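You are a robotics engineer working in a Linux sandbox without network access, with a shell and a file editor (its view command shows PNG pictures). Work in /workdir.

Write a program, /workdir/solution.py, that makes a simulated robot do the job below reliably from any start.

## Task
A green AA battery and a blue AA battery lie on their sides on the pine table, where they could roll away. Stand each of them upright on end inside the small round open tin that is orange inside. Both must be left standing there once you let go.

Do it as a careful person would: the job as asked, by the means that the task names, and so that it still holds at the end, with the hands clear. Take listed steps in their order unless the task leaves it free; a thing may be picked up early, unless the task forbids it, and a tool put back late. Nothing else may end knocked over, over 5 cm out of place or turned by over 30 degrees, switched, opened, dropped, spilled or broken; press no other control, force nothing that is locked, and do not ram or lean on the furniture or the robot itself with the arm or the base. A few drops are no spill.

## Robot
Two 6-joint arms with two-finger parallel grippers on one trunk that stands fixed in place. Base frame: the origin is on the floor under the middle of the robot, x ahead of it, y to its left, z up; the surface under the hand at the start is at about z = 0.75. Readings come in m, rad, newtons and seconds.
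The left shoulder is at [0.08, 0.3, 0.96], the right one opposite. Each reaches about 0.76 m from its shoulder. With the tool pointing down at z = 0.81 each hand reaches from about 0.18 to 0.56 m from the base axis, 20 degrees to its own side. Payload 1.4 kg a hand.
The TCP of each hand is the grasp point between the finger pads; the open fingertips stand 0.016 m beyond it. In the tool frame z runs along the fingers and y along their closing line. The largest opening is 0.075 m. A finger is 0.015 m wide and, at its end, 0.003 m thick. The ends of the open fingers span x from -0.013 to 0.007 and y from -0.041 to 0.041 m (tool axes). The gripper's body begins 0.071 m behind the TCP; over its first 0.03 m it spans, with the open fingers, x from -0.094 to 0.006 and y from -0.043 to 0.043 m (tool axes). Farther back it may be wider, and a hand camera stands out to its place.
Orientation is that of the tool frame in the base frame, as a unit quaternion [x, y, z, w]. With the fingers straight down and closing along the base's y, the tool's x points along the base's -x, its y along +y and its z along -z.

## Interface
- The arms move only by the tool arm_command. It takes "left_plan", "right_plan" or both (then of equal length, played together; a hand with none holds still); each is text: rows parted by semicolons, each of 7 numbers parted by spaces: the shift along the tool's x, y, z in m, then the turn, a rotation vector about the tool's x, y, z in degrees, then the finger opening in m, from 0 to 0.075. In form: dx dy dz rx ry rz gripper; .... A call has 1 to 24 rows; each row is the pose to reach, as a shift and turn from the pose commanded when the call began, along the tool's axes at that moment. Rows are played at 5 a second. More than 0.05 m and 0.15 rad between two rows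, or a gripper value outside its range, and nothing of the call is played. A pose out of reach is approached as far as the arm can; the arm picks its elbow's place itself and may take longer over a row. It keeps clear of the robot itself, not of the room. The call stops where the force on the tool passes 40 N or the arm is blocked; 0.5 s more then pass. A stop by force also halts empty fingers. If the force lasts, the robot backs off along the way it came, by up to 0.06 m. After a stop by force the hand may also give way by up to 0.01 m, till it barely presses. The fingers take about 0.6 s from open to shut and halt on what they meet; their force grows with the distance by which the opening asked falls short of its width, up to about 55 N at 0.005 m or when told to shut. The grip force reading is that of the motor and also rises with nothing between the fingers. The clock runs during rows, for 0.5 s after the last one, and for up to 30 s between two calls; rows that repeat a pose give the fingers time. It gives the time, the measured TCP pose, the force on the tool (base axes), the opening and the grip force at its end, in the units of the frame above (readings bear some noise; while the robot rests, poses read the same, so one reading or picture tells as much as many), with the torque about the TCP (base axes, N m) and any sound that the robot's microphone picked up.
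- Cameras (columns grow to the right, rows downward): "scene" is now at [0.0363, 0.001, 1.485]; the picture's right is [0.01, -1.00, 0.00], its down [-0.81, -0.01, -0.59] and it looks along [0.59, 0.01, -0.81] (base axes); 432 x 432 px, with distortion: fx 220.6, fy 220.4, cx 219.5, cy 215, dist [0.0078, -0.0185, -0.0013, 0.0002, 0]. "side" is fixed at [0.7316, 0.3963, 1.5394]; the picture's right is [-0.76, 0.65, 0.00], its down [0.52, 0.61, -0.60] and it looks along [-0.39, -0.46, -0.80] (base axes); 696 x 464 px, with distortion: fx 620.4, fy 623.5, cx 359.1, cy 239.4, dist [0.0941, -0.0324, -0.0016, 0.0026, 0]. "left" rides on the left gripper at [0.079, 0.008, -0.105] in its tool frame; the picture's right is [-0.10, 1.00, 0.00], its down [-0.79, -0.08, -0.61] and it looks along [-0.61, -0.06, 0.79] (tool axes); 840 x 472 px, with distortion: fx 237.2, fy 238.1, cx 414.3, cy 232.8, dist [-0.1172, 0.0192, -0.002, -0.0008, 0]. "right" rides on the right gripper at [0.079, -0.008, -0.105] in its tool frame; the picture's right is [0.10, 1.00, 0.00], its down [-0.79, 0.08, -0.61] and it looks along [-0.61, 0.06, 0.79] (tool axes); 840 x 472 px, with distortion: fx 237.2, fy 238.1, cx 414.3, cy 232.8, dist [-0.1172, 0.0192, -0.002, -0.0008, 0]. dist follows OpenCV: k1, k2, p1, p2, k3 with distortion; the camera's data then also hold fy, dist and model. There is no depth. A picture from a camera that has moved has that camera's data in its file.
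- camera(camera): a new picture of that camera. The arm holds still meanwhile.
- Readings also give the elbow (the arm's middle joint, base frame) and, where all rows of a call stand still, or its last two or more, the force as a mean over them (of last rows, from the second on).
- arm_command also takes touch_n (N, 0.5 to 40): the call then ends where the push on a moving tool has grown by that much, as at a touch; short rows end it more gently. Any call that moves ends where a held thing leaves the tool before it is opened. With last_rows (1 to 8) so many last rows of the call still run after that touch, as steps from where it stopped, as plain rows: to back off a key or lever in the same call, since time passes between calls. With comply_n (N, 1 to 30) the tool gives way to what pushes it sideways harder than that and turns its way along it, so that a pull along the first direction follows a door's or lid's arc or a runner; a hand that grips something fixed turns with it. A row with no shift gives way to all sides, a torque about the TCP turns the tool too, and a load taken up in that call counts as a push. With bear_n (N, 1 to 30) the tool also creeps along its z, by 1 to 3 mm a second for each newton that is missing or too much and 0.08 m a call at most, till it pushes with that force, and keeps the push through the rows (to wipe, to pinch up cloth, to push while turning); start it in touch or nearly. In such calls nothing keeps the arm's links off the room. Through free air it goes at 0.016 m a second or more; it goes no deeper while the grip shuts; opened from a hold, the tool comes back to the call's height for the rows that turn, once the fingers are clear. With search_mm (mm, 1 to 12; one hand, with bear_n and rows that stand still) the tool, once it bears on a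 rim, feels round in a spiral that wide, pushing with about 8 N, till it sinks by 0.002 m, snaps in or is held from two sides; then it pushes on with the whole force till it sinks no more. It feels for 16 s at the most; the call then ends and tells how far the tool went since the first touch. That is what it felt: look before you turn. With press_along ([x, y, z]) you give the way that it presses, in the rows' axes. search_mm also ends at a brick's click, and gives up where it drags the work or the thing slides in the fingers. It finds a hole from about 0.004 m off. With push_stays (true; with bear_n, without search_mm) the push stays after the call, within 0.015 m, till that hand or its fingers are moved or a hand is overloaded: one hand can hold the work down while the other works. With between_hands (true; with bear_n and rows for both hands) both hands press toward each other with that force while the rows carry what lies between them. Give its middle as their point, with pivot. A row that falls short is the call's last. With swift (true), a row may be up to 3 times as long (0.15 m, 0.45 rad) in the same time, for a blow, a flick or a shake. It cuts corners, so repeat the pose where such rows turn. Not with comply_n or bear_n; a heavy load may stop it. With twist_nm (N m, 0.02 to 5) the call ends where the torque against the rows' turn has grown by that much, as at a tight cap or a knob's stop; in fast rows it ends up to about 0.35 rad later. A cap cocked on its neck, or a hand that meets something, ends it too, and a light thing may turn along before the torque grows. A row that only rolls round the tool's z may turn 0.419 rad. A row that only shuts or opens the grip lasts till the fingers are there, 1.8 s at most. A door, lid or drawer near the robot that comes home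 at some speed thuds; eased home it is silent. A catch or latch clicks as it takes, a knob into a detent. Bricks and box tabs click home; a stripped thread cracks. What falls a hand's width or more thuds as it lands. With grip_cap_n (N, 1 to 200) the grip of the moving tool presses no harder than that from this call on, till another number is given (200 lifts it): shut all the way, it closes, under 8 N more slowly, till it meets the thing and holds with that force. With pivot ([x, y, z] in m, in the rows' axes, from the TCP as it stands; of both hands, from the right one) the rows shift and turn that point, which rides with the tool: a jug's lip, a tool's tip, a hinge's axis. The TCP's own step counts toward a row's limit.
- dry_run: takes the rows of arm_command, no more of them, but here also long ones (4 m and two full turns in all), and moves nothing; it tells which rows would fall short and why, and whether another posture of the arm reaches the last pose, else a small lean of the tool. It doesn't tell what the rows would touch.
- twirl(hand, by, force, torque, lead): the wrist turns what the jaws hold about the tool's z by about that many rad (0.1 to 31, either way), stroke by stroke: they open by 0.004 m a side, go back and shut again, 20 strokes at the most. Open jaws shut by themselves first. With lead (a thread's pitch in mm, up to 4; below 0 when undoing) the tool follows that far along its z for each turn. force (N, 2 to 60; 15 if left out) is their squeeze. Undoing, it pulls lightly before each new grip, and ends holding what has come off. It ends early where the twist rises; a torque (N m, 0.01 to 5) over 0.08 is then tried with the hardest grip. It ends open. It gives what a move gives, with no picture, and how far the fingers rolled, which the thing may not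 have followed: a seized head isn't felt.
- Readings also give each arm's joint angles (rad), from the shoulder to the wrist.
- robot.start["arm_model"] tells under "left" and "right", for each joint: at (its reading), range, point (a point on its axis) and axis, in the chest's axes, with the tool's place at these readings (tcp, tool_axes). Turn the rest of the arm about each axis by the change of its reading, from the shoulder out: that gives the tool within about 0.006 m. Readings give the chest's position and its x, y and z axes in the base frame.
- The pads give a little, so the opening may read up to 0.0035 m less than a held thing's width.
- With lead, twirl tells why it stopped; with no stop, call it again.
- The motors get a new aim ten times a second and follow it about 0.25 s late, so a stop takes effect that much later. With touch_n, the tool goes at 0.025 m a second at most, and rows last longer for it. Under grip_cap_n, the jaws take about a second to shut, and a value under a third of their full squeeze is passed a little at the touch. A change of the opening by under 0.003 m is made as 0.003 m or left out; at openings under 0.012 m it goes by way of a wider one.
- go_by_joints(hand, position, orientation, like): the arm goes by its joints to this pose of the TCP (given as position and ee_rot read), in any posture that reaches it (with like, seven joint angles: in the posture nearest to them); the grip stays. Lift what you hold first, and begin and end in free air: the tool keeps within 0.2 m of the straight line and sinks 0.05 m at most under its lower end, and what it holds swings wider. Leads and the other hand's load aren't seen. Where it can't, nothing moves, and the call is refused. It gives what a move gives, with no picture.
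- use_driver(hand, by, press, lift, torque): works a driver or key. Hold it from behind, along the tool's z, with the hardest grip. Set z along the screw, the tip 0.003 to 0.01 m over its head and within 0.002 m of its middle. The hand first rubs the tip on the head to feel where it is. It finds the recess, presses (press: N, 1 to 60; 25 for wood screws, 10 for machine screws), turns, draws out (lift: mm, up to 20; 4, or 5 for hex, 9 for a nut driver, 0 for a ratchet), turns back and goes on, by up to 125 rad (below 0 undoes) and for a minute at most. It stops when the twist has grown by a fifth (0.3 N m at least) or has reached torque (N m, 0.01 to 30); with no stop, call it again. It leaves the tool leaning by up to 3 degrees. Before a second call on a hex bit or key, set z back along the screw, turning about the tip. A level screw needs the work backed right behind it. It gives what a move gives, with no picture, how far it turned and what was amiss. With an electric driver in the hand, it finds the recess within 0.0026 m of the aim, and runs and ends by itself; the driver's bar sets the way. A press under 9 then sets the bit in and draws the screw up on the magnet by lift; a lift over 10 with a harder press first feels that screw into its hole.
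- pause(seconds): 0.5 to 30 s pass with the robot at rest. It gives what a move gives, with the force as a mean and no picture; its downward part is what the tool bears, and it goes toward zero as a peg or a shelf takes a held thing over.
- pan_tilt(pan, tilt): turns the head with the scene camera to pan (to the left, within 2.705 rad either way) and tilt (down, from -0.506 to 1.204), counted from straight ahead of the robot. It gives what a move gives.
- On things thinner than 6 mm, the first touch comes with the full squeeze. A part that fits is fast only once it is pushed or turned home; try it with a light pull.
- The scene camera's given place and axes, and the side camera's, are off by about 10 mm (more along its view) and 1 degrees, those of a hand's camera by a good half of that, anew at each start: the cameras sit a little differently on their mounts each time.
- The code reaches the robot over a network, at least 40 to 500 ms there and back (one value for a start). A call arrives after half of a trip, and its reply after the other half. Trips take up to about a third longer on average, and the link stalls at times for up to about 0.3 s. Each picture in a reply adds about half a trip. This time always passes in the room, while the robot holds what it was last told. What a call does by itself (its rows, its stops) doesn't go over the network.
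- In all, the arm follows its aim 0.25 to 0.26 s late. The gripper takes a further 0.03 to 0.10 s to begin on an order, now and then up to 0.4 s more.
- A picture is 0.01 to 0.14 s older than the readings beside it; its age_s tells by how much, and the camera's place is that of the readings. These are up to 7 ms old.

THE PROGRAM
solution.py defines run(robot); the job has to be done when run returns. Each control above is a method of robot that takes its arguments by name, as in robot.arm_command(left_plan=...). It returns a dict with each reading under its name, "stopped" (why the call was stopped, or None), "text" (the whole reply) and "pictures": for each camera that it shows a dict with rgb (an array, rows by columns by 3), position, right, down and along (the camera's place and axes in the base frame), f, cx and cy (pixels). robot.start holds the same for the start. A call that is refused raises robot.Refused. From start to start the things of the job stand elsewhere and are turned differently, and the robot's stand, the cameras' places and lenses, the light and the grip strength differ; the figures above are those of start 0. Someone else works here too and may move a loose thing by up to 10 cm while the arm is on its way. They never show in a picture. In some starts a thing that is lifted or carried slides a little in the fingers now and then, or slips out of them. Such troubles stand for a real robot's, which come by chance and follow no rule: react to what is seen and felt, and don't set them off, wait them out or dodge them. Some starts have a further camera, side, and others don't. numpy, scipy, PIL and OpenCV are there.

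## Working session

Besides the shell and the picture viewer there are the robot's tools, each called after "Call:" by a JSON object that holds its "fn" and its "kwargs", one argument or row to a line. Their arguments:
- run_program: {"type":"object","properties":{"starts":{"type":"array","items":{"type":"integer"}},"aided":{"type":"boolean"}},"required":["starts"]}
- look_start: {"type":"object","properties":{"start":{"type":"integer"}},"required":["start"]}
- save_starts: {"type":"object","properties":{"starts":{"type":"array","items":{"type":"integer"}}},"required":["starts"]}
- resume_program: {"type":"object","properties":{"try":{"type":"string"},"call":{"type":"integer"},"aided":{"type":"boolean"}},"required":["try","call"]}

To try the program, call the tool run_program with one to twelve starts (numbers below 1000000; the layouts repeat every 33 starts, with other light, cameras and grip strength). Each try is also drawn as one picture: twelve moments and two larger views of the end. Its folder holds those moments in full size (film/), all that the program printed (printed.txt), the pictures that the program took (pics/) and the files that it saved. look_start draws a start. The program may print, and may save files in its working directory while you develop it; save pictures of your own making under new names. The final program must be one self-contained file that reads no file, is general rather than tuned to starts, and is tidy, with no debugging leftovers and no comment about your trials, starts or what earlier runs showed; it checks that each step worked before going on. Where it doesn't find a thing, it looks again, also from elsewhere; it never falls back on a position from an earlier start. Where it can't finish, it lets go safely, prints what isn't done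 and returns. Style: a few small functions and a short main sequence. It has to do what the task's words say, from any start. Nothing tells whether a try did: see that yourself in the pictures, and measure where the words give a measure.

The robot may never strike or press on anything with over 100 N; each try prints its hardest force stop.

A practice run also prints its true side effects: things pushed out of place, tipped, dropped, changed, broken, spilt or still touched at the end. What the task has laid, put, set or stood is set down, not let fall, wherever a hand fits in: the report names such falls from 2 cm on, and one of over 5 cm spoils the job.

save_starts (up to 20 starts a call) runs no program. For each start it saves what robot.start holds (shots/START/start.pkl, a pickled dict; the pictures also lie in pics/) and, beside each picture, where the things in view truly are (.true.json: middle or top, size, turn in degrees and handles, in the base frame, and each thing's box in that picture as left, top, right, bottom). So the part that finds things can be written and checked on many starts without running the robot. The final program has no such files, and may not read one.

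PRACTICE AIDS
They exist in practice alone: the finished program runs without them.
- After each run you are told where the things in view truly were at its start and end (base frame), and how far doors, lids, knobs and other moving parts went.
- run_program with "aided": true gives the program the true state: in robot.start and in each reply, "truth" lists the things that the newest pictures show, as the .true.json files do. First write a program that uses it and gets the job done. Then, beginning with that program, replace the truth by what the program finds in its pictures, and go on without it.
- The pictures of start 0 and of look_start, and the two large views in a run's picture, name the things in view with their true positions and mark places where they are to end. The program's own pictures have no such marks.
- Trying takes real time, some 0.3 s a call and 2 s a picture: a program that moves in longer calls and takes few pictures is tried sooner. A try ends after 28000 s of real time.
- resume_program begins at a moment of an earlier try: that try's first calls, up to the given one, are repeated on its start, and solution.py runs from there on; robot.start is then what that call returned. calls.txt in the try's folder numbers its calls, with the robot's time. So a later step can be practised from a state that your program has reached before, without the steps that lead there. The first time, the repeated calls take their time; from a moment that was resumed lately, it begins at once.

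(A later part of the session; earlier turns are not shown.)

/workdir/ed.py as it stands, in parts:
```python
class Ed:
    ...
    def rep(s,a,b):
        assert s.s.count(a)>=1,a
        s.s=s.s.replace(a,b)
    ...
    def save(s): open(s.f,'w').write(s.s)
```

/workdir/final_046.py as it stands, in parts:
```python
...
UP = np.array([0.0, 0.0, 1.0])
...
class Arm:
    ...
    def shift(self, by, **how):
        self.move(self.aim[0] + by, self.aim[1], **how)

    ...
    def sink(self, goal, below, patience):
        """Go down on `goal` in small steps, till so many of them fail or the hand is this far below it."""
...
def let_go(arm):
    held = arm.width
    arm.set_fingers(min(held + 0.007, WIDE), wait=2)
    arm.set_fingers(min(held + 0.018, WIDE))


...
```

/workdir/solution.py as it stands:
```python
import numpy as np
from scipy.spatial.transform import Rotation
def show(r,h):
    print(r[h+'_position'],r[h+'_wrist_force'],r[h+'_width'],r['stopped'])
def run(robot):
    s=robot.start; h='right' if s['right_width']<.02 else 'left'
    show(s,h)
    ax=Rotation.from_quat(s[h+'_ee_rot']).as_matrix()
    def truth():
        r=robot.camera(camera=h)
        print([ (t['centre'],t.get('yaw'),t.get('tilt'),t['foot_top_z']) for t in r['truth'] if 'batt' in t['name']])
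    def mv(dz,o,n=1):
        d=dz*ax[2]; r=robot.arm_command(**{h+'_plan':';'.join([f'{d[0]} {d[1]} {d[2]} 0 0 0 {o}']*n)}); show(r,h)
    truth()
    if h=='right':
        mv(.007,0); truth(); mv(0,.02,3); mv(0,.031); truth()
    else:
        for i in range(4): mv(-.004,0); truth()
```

```bash
cd /workdir && ls && md5sum final_046.py solution.py && cat core.py
```

```text
add212.py
base.py
col.py
core.py
core_015.py
core_020.py
core_021.py
core_032.py
core_035.py
core_045.py
core_old.py
dev.py
dev_near.py
dpic.py
e1.py
e2.py
e3.py
e4.py
e5.py
e6.py
ed.py
final_037.py
final_038.py
final_046.py
final_a.py
h1.py
heads.pkl
heads2.pkl
heads_r.pkl
held.pkl
held2.pkl
held_data.py
held_out.pkl
holds.py
kin.py
lie.pkl
lst.py
lu.sh
m1.py
m2.py
mk.sh
mk_heads.py
mk_heads2.py
mk_held.py
mk_held2.py
mk_lie.py
mk_sc.py
mk_tins.py
mk_up.py
mkfinal.py
mkres.py
mont.py
mt.py
p1.txt
p2.txt
p_vis.py
pic.py
pics
pol.pkl
rp.py
runs
sc.pkl
sc_data.py
shots
sinks.py
solution.py
stands.py
start0
t_118.py
t_128.py
t_146.py
t_212.py
t_age.py
t_bal.py
t_edge.py
t_endon.py
t_fing.py
t_fing2.py
t_fit.py
t_glow.py
t_head.py
t_heads.py
t_heads2.py
t_heads3.py
t_heads4.py
t_heads5.py
t_heads6.py
t_held.py
t_held2.py
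t_held3.py
t_hov.py
t_hv.py
t_k.py
t_lie.py
t_light.py
t_mv.py
t_near.py
t_plan.py
t_plan15.py
t_pol.py
t_pol2.py
t_pol3.py
t_reach.py
t_red.py
t_rng.py
t_round.py
t_same.py
t_sc.py
t_sw.py
t_sw2.py
t_tin.py
t_tins.py
t_tins2.py
t_tip.py
t_up.py
t_up2.py
tinmv.py
tins.pkl
tr.sh
up.pkl
v
v_lie.py
vis.py
38b51e8f50a88c74d1d837077f88ab17  final_046.py
008198a8c9fbbb93d77ae95e24ad760c  solution.py
"""Stand a green and a blue AA battery on their flat ends in the small open tin.

A battery is gripped with the hand leaning over its plus end, so that a quarter turn about the closing
line sets it upright with the hand clear of the tin. One that points the wrong way for this is first laid
down anew. The arms' readings are loose, so every fine move is measured with the hand's own camera.
"""
import itertools
from typing import NamedTuple

import cv2
import numpy as np
from scipy.ndimage import map_coordinates
from scipy.optimize import least_squares
from scipy.spatial.transform import Rotation

UP = np.array([0.0, 0.0, 1.0])
COLOURS = ("green", "blue")
FAINT = {"green": 0.3, "blue": 0.4}  # the least tint that may be a sleeve's
TABLE = 0.75
LENGTH, RADIUS, SLEEVE = 0.050, 0.0071, 0.0415  # battery; its coloured sleeve begins at the flat end
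TIN_RADIUS, TIN_HEIGHT, TIN_FLOOR = 0.037, 0.022, 0.004
LID_RADIUS, LABEL_RADIUS, BIG_HEIGHT = 0.095, 0.0727, 0.079  # the big tin under the small one
LID_TOP = TABLE + BIG_HEIGHT
PINE = np.array([165, 132, 95])  # the table's colour, to which pictures are balanced
SLOT = 0.016  # each battery stands this far from the tin's middle
HOVER = 0.03  # the flat end's height over the tin's floor while it is lined up
GRIP_AT = 0.033  # the fingertips' distance from the flat end
OPEN, WIDE = 0.038, 0.075  # openings to take a battery by its sides and by its ends
SURE = 0.65  # a battery seen from close by matches at least this well
NEAR, FAR = 0.018, 0.07  # how far off a battery may be from the hand's last sight of it, and from the head's
ROOM = 0.012  # left round the tins where that can be done
TRIES = 12  # for each battery

# In tool axes, with the fingers shut: their tips' middle, a finger's edges, and balls that cover the hand.
TIPS = np.array([0.002, 0.0, 0.016])
FINGER_INSIDE = np.array([[-0.0456, 0.002, -0.030], [-0.009, 0.0, 0.012]])
FINGER_OUTSIDE = np.array([[0.0055, 0.0027, 0.016], [0.0055, 0.0076, -0.0114], [0.0055, 0.0213, -0.044]])
TIP_BALLS = np.array([[x, 0.0, 0.016, 0.003] for x in (-0.011, 0.0075)])
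FINGER_BALLS = np.array([[-0.002, 0.021, -0.035, 0.008], [-0.04, 0.015, -0.035, 0.008]])
CAMERA_BALL = np.array([0.088, 0.0, -0.117, 0.028])
BODY_BALLS = np.array([[x, y, -0.075, 0.008] for x in (0.0, -0.045, -0.088) for y in (-0.05, 0.0, 0.05)]
                      + [CAMERA_BALL, [-0.044, 0.0, -0.16, 0.045], [-0.083, 0.0, -0.22, 0.05]])


class Battery(NamedTuple):
    centre: np.ndarray
    axis: np.ndarray  # points to the plus end
    trust: float = 0.0  # how sure it is which end that is
    score: float = 0.0  # how well the picture matches

    def stands(self):
        return abs(self.axis[2]) > 0.5

    def at_height(self, height):
        return self._replace(centre=np.r_[self.centre[:2], height])


class Grip(NamedTuple):
    """A way to take a battery; angles in degrees."""
    arm: "Arm"
    lean: float
    roll: float = 0
    yaw: float = 0  # 0 with the camera over the flat end, 180 over the plus end, 90 with the fingers on the ends
    along: float = GRIP_AT - LENGTH / 2  # from the battery's middle

    def opening(self):
        return WIDE if self.yaw % 180 else OPEN


class Setback(Exception):
    """A step did not work; the scene has to be looked at anew."""


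# ---------------------------------------------------------------- geometry

def unit(v):
    return v / np.linalg.norm(v, axis=-1, keepdims=True)


def turn(vector):
    return Rotation.from_rotvec(vector).as_matrix()


def heading(angle):
    return np.array([np.cos(angle), np.sin(angle), 0.0])


def bearing(v):
    return np.arctan2(v[1], v[0])


def tool_axes(ahead, pitch):
    """Tool pointing down, its camera looking along `ahead`, then pitched forward by `pitch` degrees."""
    side = np.cross(UP, ahead)
    return turn(-np.radians(pitch) * side) @ np.column_stack([-ahead, side, -UP])


def on_both_fingers(balls, opening):
    balls = balls + [0, opening / 2, 0, 0]
    return np.vstack([balls, balls * [1, -1, 1, 1]])


def sole(position, axes, opening):
    """The height of the fingertips' lowest corner."""
    return position[2] + (on_both_fingers(TIP_BALLS, opening)[:, :3] @ axes[2]).min()


def arc(centre, radius, first, last, count):
    return np.array([centre + radius * heading(a) for a in np.linspace(first, last, count)])


def strokes(corners, each=1):
    """Cut a polyline into short strokes: an array of (start, end) pairs."""
    points = np.vstack([np.linspace(a, b, each, endpoint=False) for a, b in zip(corners, corners[1:])]
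                       + [corners[-1]])
    return np.stack([points[:-1], points[1:]], 1)


# ---------------------------------------------------------------- seeing

class View:
    """A picture with its camera's place and lens."""

    def __init__(self, reply, camera):
        picture = reply["pictures"][camera]
        self.rgb = picture["rgb"].astype(np.float32)
        self.eye = np.array(picture["position"])
        self.axes = np.column_stack([picture[k] for k in ("right", "down", "along")])
        self.lens = np.array([[picture["f"], 0, picture["cx"]],
                              [0, picture.get("fy", picture["f"]), picture["cy"]], [0, 0, 1]])
        self.dist = np.array(picture.get("dist", np.zeros(5)), float)

    def pixels(self, points):
        local = (points - self.eye) @ self.axes
        x, y = local[..., 0] / local[..., 2], local[..., 1] / local[..., 2]
        (k1, k2, p1, p2, k3), rr = self.dist, x * x + y * y
        scale = 1 + rr * (k1 + rr * (k2 + rr * k3)) + 2 * (p1 * y + p2 * x)
        return np.stack([x * scale + p2 * rr, y * scale + p1 * rr], -1) * self.lens.diagonal()[:2] + self.lens[:2, 2]

    def at_height(self, uv, height):
        """The point at this height that shows at the pixel."""
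        flat = cv2.undistortPointsIter(np.reshape(uv, (1, 1, 2)).astype(float), self.lens, self.dist,
                                       None, None, (3, 50, 1e-3))
        ray = self.axes @ np.r_[flat[0, 0], 1]
        return self.eye + ray * (height - self.eye[2]) / ray[2]

    def colours(self, points):
        uv = self.pixels(points)
        return np.stack([sample(self.rgb[..., k], uv) for k in range(3)], -1)

    def balance(self):
        """Take out the colour cast, going by the table before the robot and not by the dark floor beside it."""
        x, y = np.mgrid[0.3:0.7:0.02, -0.3:0.3:0.02]
        rgb = self.colours(np.stack([x, y, TABLE + 0 * x], -1))
        self.rgb *= PINE / (np.median(rgb[rgb[..., 1] >= 0.55 * np.percentile(rgb[..., 1], 80)], 0) + 0.1)
        return self

    def shades(self, colour):
        """How strongly each pixel has a sleeve's colour, and how white it is."""
        r, g, b = np.moveaxis(np.log(cv2.GaussianBlur(self.rgb, (0, 0), 0.7) + 5), -1, 0)
        if colour == "green":
            tint = 2 * np.minimum(g - 0.6 * r - 0.4 * b, 3 * g + r - 4 * b)
        else:
            tint = np.minimum(b - r, 2 * (b - g)) + 0.3
        return np.clip(tint, -0.4, 0.7), 1.2 * np.minimum(r, b) - np.maximum(r, g)

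    def peaks(self, colour):
        """The middles of patches of this colour amid the table's warm tones, the strongest first."""
        glow, (r, g, b) = self.shades(colour)[0], np.moveaxis(self.rgb, -1, 0)
        if colour == "blue":  # it fades to a dark grey in the shade
            glow = glow - 0.3 * np.log((g + 5) / PINE[1])
        glow = cv2.GaussianBlur(glow, (0, 0), 1.0)
        amid = cv2.blur((r > 1.3 * b + 10).astype(np.float32), (41, 41)) > 0.5
        peaks = np.argwhere(amid & (glow > FAINT[colour]) & (glow == cv2.dilate(glow, np.ones((15, 15)))))
        return peaks[np.argsort(-glow[tuple(peaks.T)]), ::-1]


def sample(image, uv):
    return map_coordinates(image, [uv[..., 1], uv[..., 0]], order=1, mode="nearest")


def shares(rgb):
    """Red, green and blue as shares of the brightness, damped in the dark."""
    return np.moveaxis(rgb / (rgb.sum(-1, keepdims=True) + 30), -1, 0)


def largest(mask):
    count, labels, stats, _ = cv2.connectedComponentsWithStats(mask.astype(np.uint8))
    return labels == 1 + stats[1:, cv2.CC_STAT_AREA].argmax() if count > 1 else mask


def match(view, tint, white, centre, axis, margin):
    """How well batteries at these poses explain the picture: a coloured sleeve, then a white band."""
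    foot = centre - LENGTH / 2 * axis
    side = unit(np.cross(axis, view.eye - foot))
    frame = np.stack([axis, side, np.cross(side, axis)], 1)

    def mean(image, along, across):
        spots = np.array([(a, b, np.sqrt(max(RADIUS ** 2 - b ** 2, 0))) for a in along for b in across])
        return sample(image, view.pixels(foot[:, None] + spots @ frame)).mean(1)

    wide, long = np.linspace(-1, 1, 9) * (RADIUS - margin), np.linspace(0.003, SLEEVE - 0.003, 7)
    band = SLEEVE + 0.002, SLEEVE + 0.005
    ends = mean(tint, (margin, SLEEVE - margin), wide) - mean(tint, (-margin, SLEEVE + margin), wide)
    flanks = [mean(tint, long, [k * (RADIUS - margin)]) - mean(tint, long, [k * (RADIUS + margin)]) for k in (1, -1)]
    cap = mean(white, band, wide) - 0.6 * mean(white, band, (-0.011, 0.011)) - 0.4 * mean(white, long[-2:], wide)
    return ends + np.min(flanks, 0) + 0.7 * np.clip(cap, -0.7, 0.7)


def fit_battery(view, shades, guess, shifts, turns=()):
    """The best match round a guess, which may be off by about these shifts and (turn, pivot) pairs."""
    moves = np.array([np.r_[shift, 0, 0, 0] for shift in shifts]
                     + [np.r_[np.cross(spin, guess.centre - pivot), spin] for spin, pivot in turns])
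    least = min(1.5 * np.linalg.norm(guess.centre - view.eye) / view.lens[0, 0], 0.004)
    random = np.random.default_rng(0)
    x = random.normal(size=(4000, len(moves)))
    for fine in 0.6 ** np.arange(9):
        centre, axis = guess.centre + x @ moves[:, :3], turn(x @ moves[:, 3:]) @ guess.axis
        scores = match(view, *shades, centre, axis, max(0.004 * fine, least))
        best = np.argsort(0.02 * (x * x).sum(1) - scores)[:30]
        x = np.repeat(x[best], 20, 0) + 0.3 * fine * random.normal(size=(600, len(moves)))
    return Battery(centre[best[0]], axis[best[0]], guess.trust, scores[best[0]])


def find_near(view, colour, guess, rise=0.005):
    """The battery near where it is expected; both ways round are weighed."""
    shades, shifts = view.shades(colour), np.diag([0.015, 0.015, rise])
    flipped = Battery(guess.centre - (LENGTH - SLEEVE) * guess.axis * [1, 1, 0], -guess.axis)
    one, other = [fit_battery(view, shades, way, shifts, [(0.15 * UP, way.centre)]) for way in (guess, flipped)]
    vote = one.score - other.score + guess.trust
    return (one if vote > 0 else other)._replace(trust=abs(vote))


def find_held(view, colour, grip):
    """The battery in the fingers, which may have slid along them or swung about their closing line."""
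    side = grip.arm.axes[:, 1]
    axis = grip.arm.axes @ tool_axes(heading(0), 90 - grip.lean)[2]
    deep, pivot, drooping = np.cross(side, axis), grip.arm.tips() + 0.008 * axis, turn(-0.15 * side) @ axis
    tint, white = view.shades(colour)
    seen = fit_battery(view, (tint, 0 * white), Battery(pivot - 0.016 * drooping, drooping),
                       [0.006 * axis, 0.001 * side, 0.0015 * deep], [(0.4 * side, pivot), (0.015 * deep, pivot)])
    swing = np.arctan2(seen.axis @ deep, seen.axis @ axis)
    log("swing", np.degrees(swing))
    if abs(swing) > np.radians(35):
        raise Setback(f"the {colour} battery has swung round in the fingers")
    doubt = turn(-max(swing / 2, -0.05) * side)  # a small swing shows too faintly to be taken in full
    return seen._replace(centre=pivot + doubt @ (seen.centre - pivot), axis=doubt @ seen.axis)


def fit_outline(view, shade, outline, spread, reach, guesses):
    """Fit outline(x), strokes with `shade` higher on their left, to the picture's edges.

    x is expected within `spread` of zero, and the outline within `reach` pixels of that for one of the guesses.
    Returns x and, for each stroke, whether it lies on an edge."""
    blurred = {blur: cv2.GaussianBlur(shade, (0, 0), blur) for blur in (2, 1.5, 1, 0.7)}

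    def project(x):
        uv = view.pixels(outline(x))
        return uv.mean(1), unit(uv[:, 1] - uv[:, 0]) @ [[0, -1], [1, 0]]

    def rise(at, across, blur):
        return np.clip(sample(blurred[blur], at + across) - sample(blurred[blur], at - across), -0.5, 0.5)

    def solve(x, goal, normal, weight):
        def residuals(x):
            return np.r_[weight * ((project(x)[0] - goal) * normal).sum(1), x / spread]
        return least_squares(residuals, x, x_scale=spread, loss="soft_l1", max_nfev=15).x

    def best_shift(x):
        at, normal = project(x)
        shifts = np.array(list(itertools.product(range(-reach, reach + 1, 3), repeat=2)))
        scores = rise(at + shifts[:, None], 4 * normal, 2).sum(1)
        return scores.max(), x, at + shifts[scores.argmax()], normal

    def refine(x):
        for span, blur in ((9, 2), (9, 2), (6, 1.5), (4, 1), (2.5, 0.7), (2.5, 0.7)):
            at, normal = project(x)
            offsets = np.linspace(-span, span, 41)[:, None]
            steps = rise(at + offsets[..., None] * normal, blur * normal, blur)
            peak = np.maximum(steps - 0.8 * steps.max(0), 0) + 1e-9
            offset = (peak * offsets).sum(0) / peak.sum(0)
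            found = (steps.max(0) > 0.08) & (np.abs(offset) < 0.8 * span)
            x = solve(x, at + offset[:, None] * normal, normal, found * 2.5 / span)
        return x, found & (np.abs(offset) < 1.2)

    starts = sorted(map(best_shift, guesses), key=lambda start: -start[0])[:5]
    return max((refine(solve(*start[1:], 0.4)) for start in starts), key=lambda fit: fit[1].sum())


def fit_tin(view, tin, lid):
< truncated lines 417-705 >
...p.roll) * ahead)
    axes = roll @ tool_axes(ahead, -grip.lean)
    position = between - axes @ TIPS
    gap = sole(position, axes, grip.opening()) - (battery.centre[2] - RADIUS)
    return position - gap / roll[2, 2] * roll[:, 2], axes


def can_grip(scene, battery, grip, margin=0.1, room=ROOM):
    position, axes = grip_pose(scene.outside_big_tin(battery), grip)
    return scene.hand_clearance(position, axes, grip.opening(), room) > 0 and grip.arm.reaches(position, axes, margin)


def standing_axes(scene, grip, slot):
    """The tool's axes that hold the battery upright over its slot; None if the arm can't reach it."""
    for swing in (0, 15, -15, 30, -30):
        upright = Battery(slot + (TIN_FLOOR + LENGTH / 2) * UP, UP)
        position, axes = grip_pose(upright, grip._replace(roll=swing))
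        camera = position + axes @ CAMERA_BALL[:3]
        if scene.clearance(camera[None])[0] > CAMERA_BALL[3] + 0.008 and grip.arm.reaches(position, axes):
            return axes
    return None


def upending_grips(scene, arms, battery, slot, **reserve):
    """Grips from which the battery can be stood in the tin."""
    for slant, arm in itertools.product(() if battery.stands() else ((25, 0), (20, 0), (25, 8), (25, -8)), arms):
        grip = Grip(arm, *slant)
        if can_grip(scene, battery, grip, **reserve) and standing_axes(scene, grip, slot) is not None:
            yield grip


def moving_grips(scene, arms, battery):
    """Grips by which the battery might be laid anew, the roomiest and plainest first."""
    def cost(grip):
        squeeze = max(-scene.hand_clearance(*grip_pose(battery, grip), grip.opening(), ROOM), 0)
        return abs(grip.lean - 15) + grip.roll ** 2 / 4 + 3e3 * abs(grip.along) + 2e3 * grip.opening() + 1e4 * squeeze

    if battery.stands():
        yaw, along = (0, 0.006) if battery.axis[2] > 0 else (180, -0.006)
        return [Grip(arm, 38, roll, yaw, along) for roll in (0, 20, -20, 40, -40, 60, -60) for arm in arms]
    leans = (30, 15, 0, -15, -28, -38)
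    return sorted((Grip(*choice) for choice in itertools.chain(
        itertools.product(arms, leans, (0, 10, -10, 20, -20, 30, -30), (0, 180), (0, 0.013, -0.013)),
        itertools.product(arms, leans, [0], (90, -90), [0]))), key=cost)


def inward(scene, battery, grip):
    """The shift that takes a battery from the table's front edge to well over the table, as far as there is room."""
    for far in np.arange(0.07 - cv2.pointPolygonTest(scene.top, tuple(battery.centre[:2]), True), 0, -0.02):
        if can_grip(scene, battery._replace(centre=battery.centre + far * scene.back), grip):
            return far * scene.back
    return np.zeros(3)


def plans(scene, arms, battery, slot):
    """Ways to go on, the best first: a grip, and how to lay the battery anew (None if it can go straight in)."""
    arms = sorted(arms, key=lambda arm: np.linalg.norm(battery.centre - arm.base))
    for grip in upending_grips(scene, arms, battery, slot):
        yield grip, None
    places = []
    for arm, spot, angle in itertools.product(arms, scene.spots, (-105, -85, -60, -30, 0, 30, 60, 85, 105)):
        if 0.24 < np.linalg.norm((spot - arm.base)[:2]) < 0.32 + 0.002 * abs(angle):
            places.append((arm, Battery(spot, heading(bearing(spot - arm.base) + np.radians(angle)))))
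    places.sort(key=lambda p: np.linalg.norm(p[1].centre - battery.centre) - 0.02 * p[1].axis @ battery.axis)
    for room, grip in itertools.product((0, -0.005, -0.01), moving_grips(scene, arms, battery)):
        if can_grip(scene, battery, grip, room=room):
            for next_arm, place in places[:300]:
                if (can_grip(scene, place, grip._replace(roll=0), room=0.03)
                        and any(upending_grips(scene, [next_arm], place, slot, margin=0.18, room=0.03))):
                    yield grip, place
                    break


# ---------------------------------------------------------------- steps

def follow(arm, colour, battery, rise, drift):
    """Look at the battery again; it must be within `drift` of where it was. One seen end on stays as it was."""
    view = arm.look()
    seen = find_near(view, colour, battery, rise)
    log("seen", seen, unit(view.eye - battery.centre) @ battery.axis)
    if seen.score > SURE and np.linalg.norm(seen.centre - battery.centre) < drift:
        return seen
    if drift < FAR and abs(unit(view.eye - battery.centre) @ battery.axis) > 0.8:
        return battery
    raise Setback(f"the {colour} battery is not where it was")


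def close_in(scene, colour, planned, grip):
    """Bring the open fingers round the battery, by sight.

    Returns None once they are there, or how the battery lies if the grip does not suit that."""
    arm, battery = grip.arm, planned
    position, axes = grip_pose(battery, grip)
    slope = UP + 0.2 * unit((battery.centre - scene.lid) * [1, 1, 0])
    arm.set_fingers(grip.opening())
    arm.travel(scene, arm.raised(arm.solve(position + 0.065 * slope, axes, loose=True), scene, 0.015))
    for height, drift in ((0.045, FAR), (0.025, NEAR), (0.012, NEAR)):
        battery = follow(arm, colour, battery, 0.005, drift)
        position, axes = grip_pose(battery, grip)
        if battery.axis @ planned.axis < 0.9:
            return battery._replace(centre=planned.centre)
        if not can_grip(scene, battery.at_height(planned.centre[2]), grip, margin=0.05, room=-0.02):
            return battery.at_height(planned.centre[2])
        arm.trim(position + height * slope, axes)
    for tolerance in (0.004, 0.006, np.inf):
        arm.sink(position, 0.002 if battery.stands() else 0.025, patience=3)
        if not battery.stands():
            battery = battery.at_height(sole(arm.position, arm.axes, arm.width) + RADIUS)
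        battery = follow(arm, colour, battery, 0.002, NEAR)
        position, axes = grip_pose(battery, grip)
        if battery.axis @ planned.axis < 0.9:
            return battery._replace(centre=planned.centre)
        if np.linalg.norm((position - arm.position)[:2]) < tolerance:
            return None
        arm.move(np.r_[position[:2], arm.position[2] + 0.016], arm.aim[1])


def lift(grip, colour, aside):
    """Shut the fingers on the battery and raise it, moving `aside` as well."""
    arm = grip.arm
    arm.set_fingers(0.0)
    if abs(arm.width + 0.001 - (LENGTH if grip.opening() == WIDE else 2 * RADIUS)) > 0.004:
        arm.set_fingers(grip.opening())
        raise Setback(f"the fingers missed the {colour} battery")
    log("aside", aside)
    arm.move(arm.position + 0.045 * UP + aside, arm.aim[1])
    if not arm.holds():
        arm.set_fingers(grip.opening())
        raise Setback(f"the {colour} battery slipped out")


def let_go(arm):
    held = arm.width
    arm.set_fingers(min(held + 0.007, WIDE), wait=2)
    arm.set_fingers(min(held + 0.018, WIDE))


def lay(scene, grip, place):
    """Put the held battery down on the table."""
    arm = grip.arm
    position, axes = grip_pose(place, grip._replace(roll=0))
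    arm.travel(scene, arm.solve(position + 0.045 * UP, axes, loose=True))
    arm.move(position + 0.025 * UP, axes)
    arm.trim(position + 0.014 * UP, axes)
    arm.sink(position, 0.025, patience=2)
    let_go(arm)
    arm.back_off()


def face_tin(scene, grip, slot):
    """Bring the hand before the tin, pitched so as to hold a battery upright."""
    axes = standing_axes(scene, grip, slot)
    ahead = unit(axes[:, 2] * [1, 1, 0])
    grip.arm.travel(scene, grip.arm.solve(slot + 0.11 * UP - 0.07 * ahead, axes, loose=True))


def line_up(scene, colour, grip, slot, least):
    """Bring the held battery upright over its slot, by sight; one that matches under `least` may be askew.

    Returns the tool's position that will set it on the tin's floor, and where the tin is."""
    arm, tin = grip.arm, scene.tin
    back = 0.7 * UP - unit(arm.axes[:, 2] * [1, 1, 0])
    for _ in range(9):
        view = arm.look()
        battery, fit = find_held(view, colour, grip), fit_tin(view, tin, tin + scene.lid - scene.tin)
        if not arm.holds() or battery.score < least:
            raise Setback(f"the {colour} battery is not seen clearly in the fingers")
        if fit is None:
            arm.shift(0.012 * back)
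            continue
        floor, up = fit
        tin, tilt = floor - TIN_FLOOR * up, np.cross(battery.axis, up)
        axes, foot = turn(tilt) @ arm.axes, turn(tilt) @ (battery.centre - LENGTH / 2 * battery.axis - arm.position)
        position = floor + turn(np.cross(UP, up)) @ (slot - scene.tin) - foot
        height, off = (arm.position - position) @ up, np.linalg.norm(np.cross(arm.position - position, up))
        log("over", np.degrees(tilt), height, position + height * up - arm.position, battery.score, foot @ axes)
        if not arm.reaches(position, axes, margin=0.0):
            raise Setback(f"the tin is out of reach as the {colour} battery is held")
        if off < 0.005 and np.linalg.norm(tilt) < np.radians(4) and height < HOVER + 0.02:
            arm.trim(position + 0.012 * up, axes, stride=0.006)
            return position, tin
        arm.trim(position + HOVER * up + min(off / 4, 0.015) * back, axes)
    raise Setback(f"the {colour} battery could not be lined up with the tin")


def stand(scene, colour, grip, slot, least):
    """Carry the held battery to its slot, set it down upright and draw back. Returns where the tin is."""
    arm = grip.arm
    face_tin(scene, grip, slot)
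    position, tin = line_up(scene, colour, grip, slot, least)
    arm.sink(position + 0.0015 * UP, 0.0, patience=2)
    log("set", position - arm.position, look=arm)
    if arm.position[2] > position[2] + 0.008:
        raise Setback(f"the {colour} battery did not come down on the tin's floor")
    let_go(arm)
    ahead = unit(arm.axes[:, 2] * [1, 1, 0])
    arm.move(arm.position + 0.03 * UP - 0.006 * ahead, arm.aim[1], stride=0.008)
    arm.shift(0.02 * UP - 0.06 * ahead)
    return tin


def seen_standing(scene, arm, tin):
    """The colours of the batteries that the hand's camera sees standing in the tin."""
    view = arm.look()
    floor, up = fit_tin(view, tin, tin + scene.lid - scene.tin) or (tin + TIN_FLOOR * UP, UP)
    guess, seen = Battery(floor + LENGTH / 2 * up, up), set()
    for colour in COLOURS:
        tint, white = view.shades(colour)
        battery = fit_battery(view, (tint, white), guess, np.diag([0.012, 0.012, 0.002]))
        over_rim = sample(tint, view.pixels(battery.centre + np.linspace(0.002 * up, 0.013 * up, 9))).mean()
        log("upright", colour, battery.score, over_rim, battery.centre - guess.centre)
        if battery.score > 0.5 and over_rim > 0.25 and np.linalg.norm(battery.centre - guess.centre) < TIN_RADIUS:
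            seen.add(colour)
    return seen


def transfer(scene, arms, colour, battery, slot, count):
    """Bring one battery from the table into the tin. Returns the colours then seen standing.

    As the `count` of earlier goes rises, other plans come first and a duller sight of the battery will do."""
    for skip in (count // 2, 0, 0, 0, 0):
        ways = list(itertools.islice(plans(scene, arms, battery, slot), skip + 1))
        if not ways:
            raise Setback(f"the {colour} battery is out of reach")
        grip, place = ways[-1]
        log("plan", grip.arm.name, grip[1:], place)
        for arm in arms:
            if arm is not grip.arm:
                arm.park()
        elsewhere = close_in(scene, colour, battery, grip)
        if elsewhere:
            grip.arm.back_off()
            battery = elsewhere
            continue
        try:
            lift(grip, colour, inward(scene, battery, grip))
            if not place:
                return seen_standing(scene, grip.arm, stand(scene, colour, grip, slot, least=0.6 - 0.03 * count))
            lay(scene, grip, place)
            battery = place
        finally:
            if grip.arm.holds():
                grip.arm.back_off()
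                lay(scene, grip, battery)
    raise Setback(f"the {colour} battery does not stay put")


def look_round(scene, arms, colour):
    """Look into the tin and over the table with each hand's camera.

    Returns the colours seen standing in the tin, and the best sight of the battery elsewhere."""
    standing, sights = set(), []
    for arm in arms:
        arm.set_fingers(WIDE)
        grip = Grip(arm, 30)
        if standing_axes(scene, grip, scene.tin) is not None:
            face_tin(scene, grip, scene.tin)
            standing |= seen_standing(scene, arm, scene.tin)
        if colour in standing:
            break
        ahead = heading(bearing(scene.tin - arm.base) / 2)
        for reach in (0.2, 0.36):
            arm.travel(scene, arm.solve(arm.base + reach * ahead + 0.97 * UP, tool_axes(ahead, 0), loose=True))
            battery = scene.find_battery(arm.look().balance(), colour)
            if battery and battery.score > 0.9:
                sights.append(battery._replace(score=battery.score - 2 * np.linalg.norm(battery.centre - arm.position)))
        arm.park()
    return standing, max(sights, key=lambda battery: battery.score, default=None)


def attempt(robot, arms, colour, standing, count):
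    """One go at a battery, from a fresh look at the scene. Returns the colours then seen standing."""
    for arm in arms:
        arm.park()
    scene = Scene(robot, tilt=(1.0, 0.9, 1.1)[count % 3])
    battery = scene.find_battery(scene.view, colour, upright=(-0.25, 0.0, -0.25, 0.2)[count % 4])
    if battery is None or scene.beyond_rim(battery) < 0.03:
        seen, sight = look_round(scene, arms, colour)
        standing, battery = standing | seen, battery or sight
    if colour in standing:
        return standing
    if battery is None:
        raise Setback(f"the {colour} battery is not in view")
    slot = scene.tin + (-SLOT if standing else SLOT) * unit(scene.tin * [1, 1, 0])
    return transfer(scene, arms, colour, battery, slot, count)


def clear_away(robot, arm):
    """Set down whatever the hand still holds, and park the arm."""
    try:
        if arm.holds():
            arm.sink(arm.position, arm.position[2] - TABLE, patience=2)
            let_go(arm)
        arm.park()
    except (Setback, robot.Refused) as why:
        print(f"The {arm.name} arm could not be parked: {why}")


def run(robot):
    arms = [Arm(robot, "left"), Arm(robot, "right")]
    standing, tries = set(), dict.fromkeys(COLOURS, 0)
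    while waiting := [colour for colour in COLOURS if colour not in standing and tries[colour] < TRIES]:
        colour = waiting[0]
        try:
            standing = attempt(robot, arms, colour, standing, tries[colour])
        except (Setback, robot.Refused) as why:
            print(f"Setback: {why}")
        tries[colour] += 1
        for arm in arms:
            clear_away(robot, arm)
    for colour in COLOURS:
        print(f"The {colour} battery stands in the tin." if colour in standing else
              f"Not done: the {colour} battery is not seen standing in the tin.")
```

```bash
cd /workdir && cp final_046.py solution.py && md5sum solution.py && sed -n 265,575p core.py
```

```text
38b51e8f50a88c74d1d837077f88ab17  solution.py
        def residuals(x):
            return np.r_[weight * ((project(x)[0] - goal) * normal).sum(1), x / spread]
        return least_squares(residuals, x, x_scale=spread, loss="soft_l1", max_nfev=15).x

    def best_shift(x):
        at, normal = project(x)
        shifts = np.array(list(itertools.product(range(-reach, reach + 1, 3), repeat=2)))
        scores = rise(at + shifts[:, None], 4 * normal, 2).sum(1)
        return scores.max(), x, at + shifts[scores.argmax()], normal

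    def refine(x):
        for span, blur in ((9, 2), (9, 2), (6, 1.5), (4, 1), (2.5, 0.7), (2.5, 0.7)):
            at, normal = project(x)
            offsets = np.linspace(-span, span, 41)[:, None]
            steps = rise(at + offsets[..., None] * normal, blur * normal, blur)
            peak = np.maximum(steps - 0.8 * steps.max(0), 0) + 1e-9
            offset = (peak * offsets).sum(0) / peak.sum(0)
            found = (steps.max(0) > 0.08) & (np.abs(offset) < 0.8 * span)
            x = solve(x, at + offset[:, None] * normal, normal, found * 2.5 / span)
        return x, found & (np.abs(offset) < 1.2)

    starts = sorted(map(best_shift, guesses), key=lambda start: -start[0])[:5]
    return max((refine(solve(*start[1:], 0.4)) for start in starts), key=lambda fit: fit[1].sum())


def fit_tin(view, tin, lid):
    """The middle of the tin's floor and the true upward direction, as this view has them; None if unsure."""
    towards, half = bearing(view.eye - tin), np.arccos(TIN_RADIUS / np.linalg.norm((view.eye - tin)[:2]))
    foot = arc(0 * UP, TIN_RADIUS, towards + half, towards - half, 21)
    rim = arc(TIN_HEIGHT * UP, TIN_RADIUS, towards - half, towards + half - 2 * np.pi, 25)
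    small = np.vstack([strokes(foot), strokes([foot[-1], rim[0]], 6), strokes(rim), strokes([rim[-1], foot[0]], 6)])
    label = strokes(arc(lid - tin, LABEL_RADIUS, 0, 2 * np.pi, 101))

    def outline(x):
        return tin + x[:3] + np.vstack([small, label + [x[5], x[6], 0]]) @ turn([x[3], x[4], 0]).T

    pale = view.rgb[..., 2] / (view.rgb[..., 0] + 15)
    guesses = [np.r_[far * heading(towards) + high * UP, 0, 0, 0, 0]
               for far in (-0.022, 0, 0.022) for high in (-0.024, -0.012, 0, 0.012, 0.024)]
    x, good = fit_outline(view, pale, outline, np.array([0.02, 0.02, 0.02, 0.07, 0.07, 0.006, 0.006]), 60, guesses)
    log("tin", np.round(x, 4), good[:len(small)].mean(), good[len(small):].mean(), draw=(view, outline(x), good))
    support = good[:len(small)].mean(), good[len(small):].mean()
    if min(support) < 0.3 or sum(support) < 0.85:
        return None
    up = turn([x[3], x[4], 0]) @ UP
    return tin + x[:3] + TIN_FLOOR * up, up


class Scene:
    """The table, the wall behind it, the two tins and the batteries, from the head's camera."""

    def __init__(self, robot, tilt):
        robot.pan_tilt(pan=0.0, tilt=tilt)
        self.view = View(robot.camera(camera="scene"), "scene").balance()
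        step = 0.005
        x, y = np.mgrid[0.15:1.1:step, -0.75:0.75:step]
        grid = np.stack([x, y, 0 * x], -1)
        self.lid, self.tin = self.find_tins(grid + LID_TOP * UP, step)
        r, g, b = shares(self.view.colours(grid + TABLE * UP))
        wood = (np.abs(r - g - 0.085) < 0.045) & (np.abs(g - b - 0.095) < 0.045) & (r + g + b > 0.8)
        wood = largest(cv2.morphologyEx(wood.astype(np.uint8), cv2.MORPH_OPEN, np.ones((5, 5), np.uint8)))
        if wood.sum() * step ** 2 < 0.1:
            raise Setback("the table is not in view")
        self.top = cv2.convexHull(grid[wood][:, :2].astype(np.float32))
        corners = cv2.boxPoints(cv2.minAreaRect(self.top))
        depth = unit(np.r_[min(np.diff(corners[:3], axis=0), key=np.linalg.norm), 0])
        self.back = depth * np.sign(depth @ self.lid)
        self.wall = (corners @ self.back[:2]).max()
        room = step * cv2.distanceTransform(np.pad(wood, 1).astype(np.uint8), cv2.DIST_L2, 5)[1:-1, 1:-1]
        self.spots = grid[::6, ::6][room[::6, ::6] > 0.055] + (TABLE + RADIUS) * UP
        log("scene", self.lid, self.tin, self.back, self.wall, len(self.spots), image=wood)

    def find_tins(self, grid, step):
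        """The middles of the big tin's red lid and of the small tin's foot on it."""
        r, g, b = shares(self.view.colours(grid))
        red = (g < 0.55 * r) & (r > 0.4)
        reach = int(LID_RADIUS / step) + 2
        away = step * np.hypot(*np.mgrid[-reach:reach + 1, -reach:reach + 1])
        band = (away > LABEL_RADIUS) & (away < LID_RADIUS)
        label = (away > 0.75 * LABEL_RADIUS) & (away < 0.9 * LABEL_RADIUS)
        ring = cv2.filter2D(red.astype(np.float32), -1, band / band.sum() - label / label.sum())
        lid = grid.reshape(-1, 3)[ring.argmax()]
        r, g, b = shares(self.view.colours(grid + TIN_HEIGHT / 2 * UP))
        disc = away < TIN_RADIUS
        orange = cv2.filter2D((b < 0.55 * r).astype(np.float32), -1, disc / disc.sum())
        orange *= np.linalg.norm(grid - lid, axis=-1) < LID_RADIUS - TIN_RADIUS
        if ring.max() < 0.35 or orange.max() < 0.5:
            raise Setback("the tin is not in view")
        return lid, grid[orange > orange.max() - 0.06].mean(0)

    def find_battery(self, view, colour, upright=0.0):
        """The battery on the table or on the big tin; None if this view shows none.

        `upright` is added to the score of one that stands."""
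        found = []
        for uv in view.peaks(colour):
            high = view.at_height(uv, LID_TOP + RADIUS)
            floor = LID_TOP if np.linalg.norm(high - self.lid) < LID_RADIUS else TABLE
            spot = view.at_height(uv, floor + RADIUS)
            if len(found) < 6 and cv2.pointPolygonTest(self.top, tuple(spot[:2]), False) > 0:
                lying = fit_battery(view, view.shades(colour), Battery(spot, heading(0)), 0.008 * np.eye(3)[:2],
                                    [(2 * UP, spot)])
                standing = Battery(view.at_height(uv, floor + LENGTH / 2), UP)
                found.append(max((find_near(view, colour, guess, rise=0) for guess in (lying, standing)),
                                 key=lambda battery: battery.score + upright * battery.stands()))
                log("battery", colour, found[-1])
        found = [battery for battery in found if battery.score > 0.5 and self.beyond_rim(battery) > 0]
        return max(found, key=lambda battery: battery.score, default=None)

    def beyond_rim(self, battery):
        return np.linalg.norm((battery.centre - self.tin)[:2]) - TIN_RADIUS

    def outside_big_tin(self, battery):
        """A battery on the table that seems to reach into the big tin is taken to lie against its wall."""
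        away, half = (battery.centre - self.lid) * [1, 1, 0], battery.axis * [1, 1, 0] * LENGTH / 2
        nearest = away - np.clip(away @ half / (LENGTH / 2) ** 2, -1, 1) * half
        depth = max(LID_RADIUS + RADIUS - np.linalg.norm(nearest), 0) * (battery.centre[2] < LID_TOP)
        return battery._replace(centre=battery.centre + depth * unit(nearest))

    def clearance(self, points):
        """How far each point is from the tins, the wall and the robot's own platform."""
        def tower(middle, radius, top):
            return np.maximum(np.linalg.norm((points - middle)[:, :2], axis=1) - radius, points[:, 2] - top)
        return np.min([tower(self.lid, LID_RADIUS, LID_TOP), tower(self.tin, TIN_RADIUS, LID_TOP + 0.056),
                       self.wall - points @ self.back, np.maximum(points[:, 0] - 0.17, points[:, 2] - 0.9)], 0)

    def hand_clearance(self, position, axes, opening, room=0.0):
        """How far the hand is from the table, and from other things beyond the `room` left round them."""
        def gaps(balls, rise):
            points = position + balls[:, :3] @ axes.T + rise * UP
            return np.minimum(self.clearance(points) - room, points[:, 2] - TABLE - 0.004) - balls[:, 3]
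        return min(gaps(np.vstack([BODY_BALLS, on_both_fingers(FINGER_BALLS, opening)]), 0).min(),
                   gaps(on_both_fingers(TIP_BALLS, opening), 0.02).min())


# ---------------------------------------------------------------- arms

class Arm:
    """One arm: its kinematics, its latest reading and the pose last commanded."""

    def __init__(self, robot, name):
        self.robot, self.name = robot, name
        model, chest = robot.start["arm_model"][name], np.array(robot.start["chest position"])
        self.rest, self.range = np.array(model["at"]), np.array(model["range"])
        self.links = list(zip(np.array(model["point"]) + chest, np.array(model["axis"])))
        self.tool = np.array(model["tcp"]) + chest, np.array(model["tool_axes"]).T
        self.base = self.links[0][0] * [1, 1, 0]
        self.mount, self.mount_support = np.zeros(3), 0.55
        self.take(robot.start)
        self.aim, self.opening = (self.position, self.axes), min(self.width, WIDE)
        self.calibrate(View(robot.start, name))

    def take(self, reply):
        self.position = np.array(reply[self.name + "_position"])
        self.axes = Rotation.from_quat(reply[self.name + "_ee_rot"]).as_matrix()
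        self.joints, self.width = np.array(reply[self.name + "_joint angles"]), reply[self.name + "_width"]
        if reply["stopped"]:
            self.aim = self.position, self.axes
            raise Setback(reply["stopped"])

    def forward(self, joints):
        """The tool's position and axes, and their Jacobian."""
        spin, shift, frames = np.eye(3), np.zeros(3), []
        for (point, axis), angle in zip(self.links, joints - self.rest):
            frames.append((spin @ point + shift, spin @ axis))
            step = cv2.Rodrigues(axis * angle)[0]
            spin, shift = spin @ step, shift + spin @ (point - step @ point)
        position, (points, axes) = spin @ self.tool[0] + shift, np.swapaxes(frames, 0, 1)
        return position, spin @ self.tool[1], np.hstack([np.cross(axes, position - points), axes]).T

    def solve(self, position, axes, margin=0.1, loose=False):
        """Joint angles for a pose, off the limits and with a bent elbow; `loose` lets the axes give way."""
        low, high = self.range.T + np.outer([margin, -margin], np.ptp(self.range, axis=1) > 0)
        low[3] = 0.55 + 2 * margin
        weight = np.repeat([1, 0.03 if loose else 0.2], 3)
        joints = self.rest
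        for _ in range(30):
            at, spin, jacobian = self.forward(joints)
            error = weight * np.r_[position - at, Rotation.from_matrix(axes @ spin.T).as_rotvec()]
            if np.linalg.norm(error) < 3e-4:
                return joints
            push = jacobian.T @ (weight * error)
            jacobian = weight[:, None] * jacobian * ~((joints <= low) & (push < 0) | (joints >= high) & (push > 0))
            step = jacobian.T @ np.linalg.solve(jacobian @ jacobian.T + 1e-4 * np.eye(6), error)
            joints = np.clip(joints + step / max(1, 2 * np.abs(step).max()), low, high)
        return joints if loose else None

    def reaches(self, position, axes, margin=0.1):
        """Whether the arm can take this pose and come down on it."""
        return all(self.solve(position + rise * UP, axes, margin) is not None for rise in (0.04, 0.0))

    def go(self, goal):
        """Go by the joints, in pieces short enough to keep to the straight line between the angles."""
        pieces = int(np.abs(goal - self.joints).max() / 1.2) + 1
        for joints in np.linspace(self.joints, goal, pieces + 1)[1:]:
            position, axes, _ = self.forward(joints)
            reply = self.robot.go_by_joints(hand=self.name, position=position.tolist(), like=joints.tolist(),
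                                            orientation=Rotation.from_matrix(axes).as_quat().tolist())
            self.aim = position, axes
            self.take(reply)

    def move(self, position, axes, opening=None, stride=0.02, wait=0):
        """Command a straight move."""
        self.opening = self.opening if opening is None else opening
        shift = (position - self.aim[0]) @ self.aim[1]
        twist = Rotation.from_matrix(self.aim[1].T @ axes).as_rotvec(degrees=True)
        count = min(int(max(np.linalg.norm(shift) / stride, np.linalg.norm(twist) / 5)) + 1, 24 - wait)
        parts = np.minimum(np.arange(1, count + wait + 1) / count, 1)
        rows = [" ".join(f"{v:.5f}" for v in (*part * shift, *part * twist, self.opening)) for part in parts]
        reply = self.robot.arm_command(**{self.name + "_plan": ";".join(rows)})
        self.aim = position, axes
        self.take(reply)

    def shift(self, by, **how):
        self.move(self.aim[0] + by, self.aim[1], **how)

    def trim(self, position, axes, **how):
        """Move so that the reading comes to this pose, allowing for how the soft joints trail."""
        for _ in range(2):
            self.move(self.aim[0] + position - self.position, axes @ self.axes.T @ self.aim[1], **how)
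            if self.position[2] < position[2] + 0.012:
                break

    def set_fingers(self, opening, wait=0):
        self.move(*self.aim, opening=opening, wait=wait)

    def sink(self, goal, below, patience):
        """Go down on `goal` in small steps, till so many of them fail or the hand is this far below it."""
        heights = [self.position[2]] * patience
        while (rest := heights[-1] - goal[2] + below) > 0:
            free = heights[-2] - heights[-1] > 0.002
            self.shift(0.5 * free * (goal - self.position) * [1, 1, 0] - min(0.004, rest + 0.001) * UP)
            heights.append(self.position[2])
            under_way = heights[0] - heights[-1] > 0.003 or len(heights) > patience + 5
            if under_way and heights[-1 - patience] - heights[-1] < 0.0025:
                return

    def back_off(self):
        """Rise clear of the table and the tins."""
        if self.position[2] < 0.93:
            above = self.solve(self.position + 0.055 * UP, self.aim[1], margin=0.02, loose=True)
            self.move(*self.forward(above)[:2], stride=0.012)

    def tips(self):
        return self.position + self.axes @ TIPS

    def holds(self):
        return self.opening == 0 and self.width > 0.008

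    def calibrate(self, view):
        """Tell from the open fingers' edges how the camera sits on its mount; keep the best fit."""
        finger = np.vstack([strokes(FINGER_INSIDE, 14), strokes(FINGER_OUTSIDE, 9)]) + [0, self.width / 2, 0]
        both = np.vstack([finger, (finger * [1, -1, 1])[:, ::-1]])
        x, good = fit_outline(view, np.log(view.rgb[..., 0] + 15),
                              lambda x: self.position + (both + x) @ self.axes.T, np.full(3, 0.005), 21, [np.zeros(3)])
        log("mount", x, good.mean(), draw=(view, self.position + (both + x) @ self.axes.T, good))
        if good.mean() > self.mount_support:
            self.mount, self.mount_support = -x, good.mean()

    def look(self):
        """A picture from the hand, once that has stopped swaying."""
        self.take(self.robot.pause(seconds=0.5))
        view = View(self.robot.camera(camera=self.name), self.name)
        if self.mount_support < 0.85 and self.opening >= OPEN:
            self.calibrate(view)
        view.eye = view.eye + self.axes @ self.mount
        return view

    def clearance(self, scene, joints):
        """How far the hand and its load are from other things at these joint angles."""
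        position, axes, _ = self.forward(joints)
        load = min(scene.clearance(position[None])[0], position[2] - TABLE + 0.015) - 0.035
        return min(scene.hand_clearance(position, axes, self.width), load)

    def raised(self, joints, scene=None, room=np.inf):
        """The lowest posture straight above these joint angles that has this much room; at most the highest."""
        position, axes, _ = self.forward(joints)
        for height in np.arange(position[2] + 0.02, 1.0, 0.02):
            if scene and self.clearance(scene, joints) > room:
                break
            joints = self.solve(np.r_[position[:2], height], axes, loose=True)
        return joints

    def travel(self, scene, goal):
        """Go to the joint angles `goal`, as low as the things on the table allow."""
        line = np.linspace(self.joints, goal, int(np.abs(goal - self.joints).max() / 0.8) + 2)
        for room in (0.028, 0.05, 0.08, 0.12, np.inf):
            stops = [self.raised(joints, scene, room) for joints in line]
            if all(self.clearance(scene, q) > 0.022 for a, b in zip(stops, stops[1:]) for q in np.linspace(a, b, 9)):
                break
        log("travel", self.name, room)
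        for before, stop in zip([line[0]] + stops, stops + [goal]):
            if np.abs(stop - before).max() > 0.01:
                self.go(stop)

    def park(self):
        """Fold the arm away to its own side, out of the head's view and of the other arm's way."""
        outward = heading(np.sign(self.base[1]) * np.radians(70))
        goal = self.solve(self.base + 0.22 * outward + 0.99 * UP, tool_axes(outward, 0), loose=True)
        if np.abs(goal - self.joints).max() > 0.15:
            self.back_off()
            self.go(self.raised(self.joints))
            self.go(goal)


# ---------------------------------------------------------------- planning

def grip_pose(battery, grip):
    """The tool's pose with the fingertips at either side of the battery; on the table if it lies."""
    between = battery.centre + grip.along * battery.axis
    if battery.stands():
```

```bash
cd /workdir && cat mkfinal.py mk.sh ed.py && ls runs | tail -8 && wc solution.py
```

```text
import re
s=''.join(l for l in open('core.py') if not re.match(r'\s*log\(',l))
assert not re.search(r'(?<!np\.)\blog\(',s)
open('solution.py','w').write(s)
compile(s,'solution.py','exec')
cat core.py dev.py > solution.py
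class Ed:
    def __init__(s,f='core.py'): s.f=f; s.s=open(f).read()
    def rep(s,a,b):
        assert s.s.count(a)>=1,a
        s.s=s.s.replace(a,b)
    def between(s,a,b,new):
        i=s.s.index(a); j=s.s.index(b,i) if b else len(s.s); s.s=s.s[:i]+new+s.s[j:]
    def save(s): open(s.f,'w').write(s.s)
046_start229
046_start230
046_start231
046_start232
047_start230
048_start230
049_start230
050_start224
  879  5577 44280 solution.py
```

```bash
cd /workdir && python3 - <<'E'
from ed import Ed
e=Ed()
e.rep("""    arm.sink(position, 0.025, patience=2)
    let_go(arm)
""","""    arm.sink(position, 0.025, patience=2)
    arm.shift(0.007 * UP)  # takes the push off the table
    let_go(arm)
""")
e.save()
E
python3 mkfinal.py && awk 'length>120' solution.py | wc -l && diff final_046.py solution.py; cp solution.py final_051.py; md5sum solution.py
```

```text
0
715a716
>     arm.shift(0.007 * UP)  # takes the push off the table
2517276ddfb1b5db77f87d9f912eff02  solution.py
```

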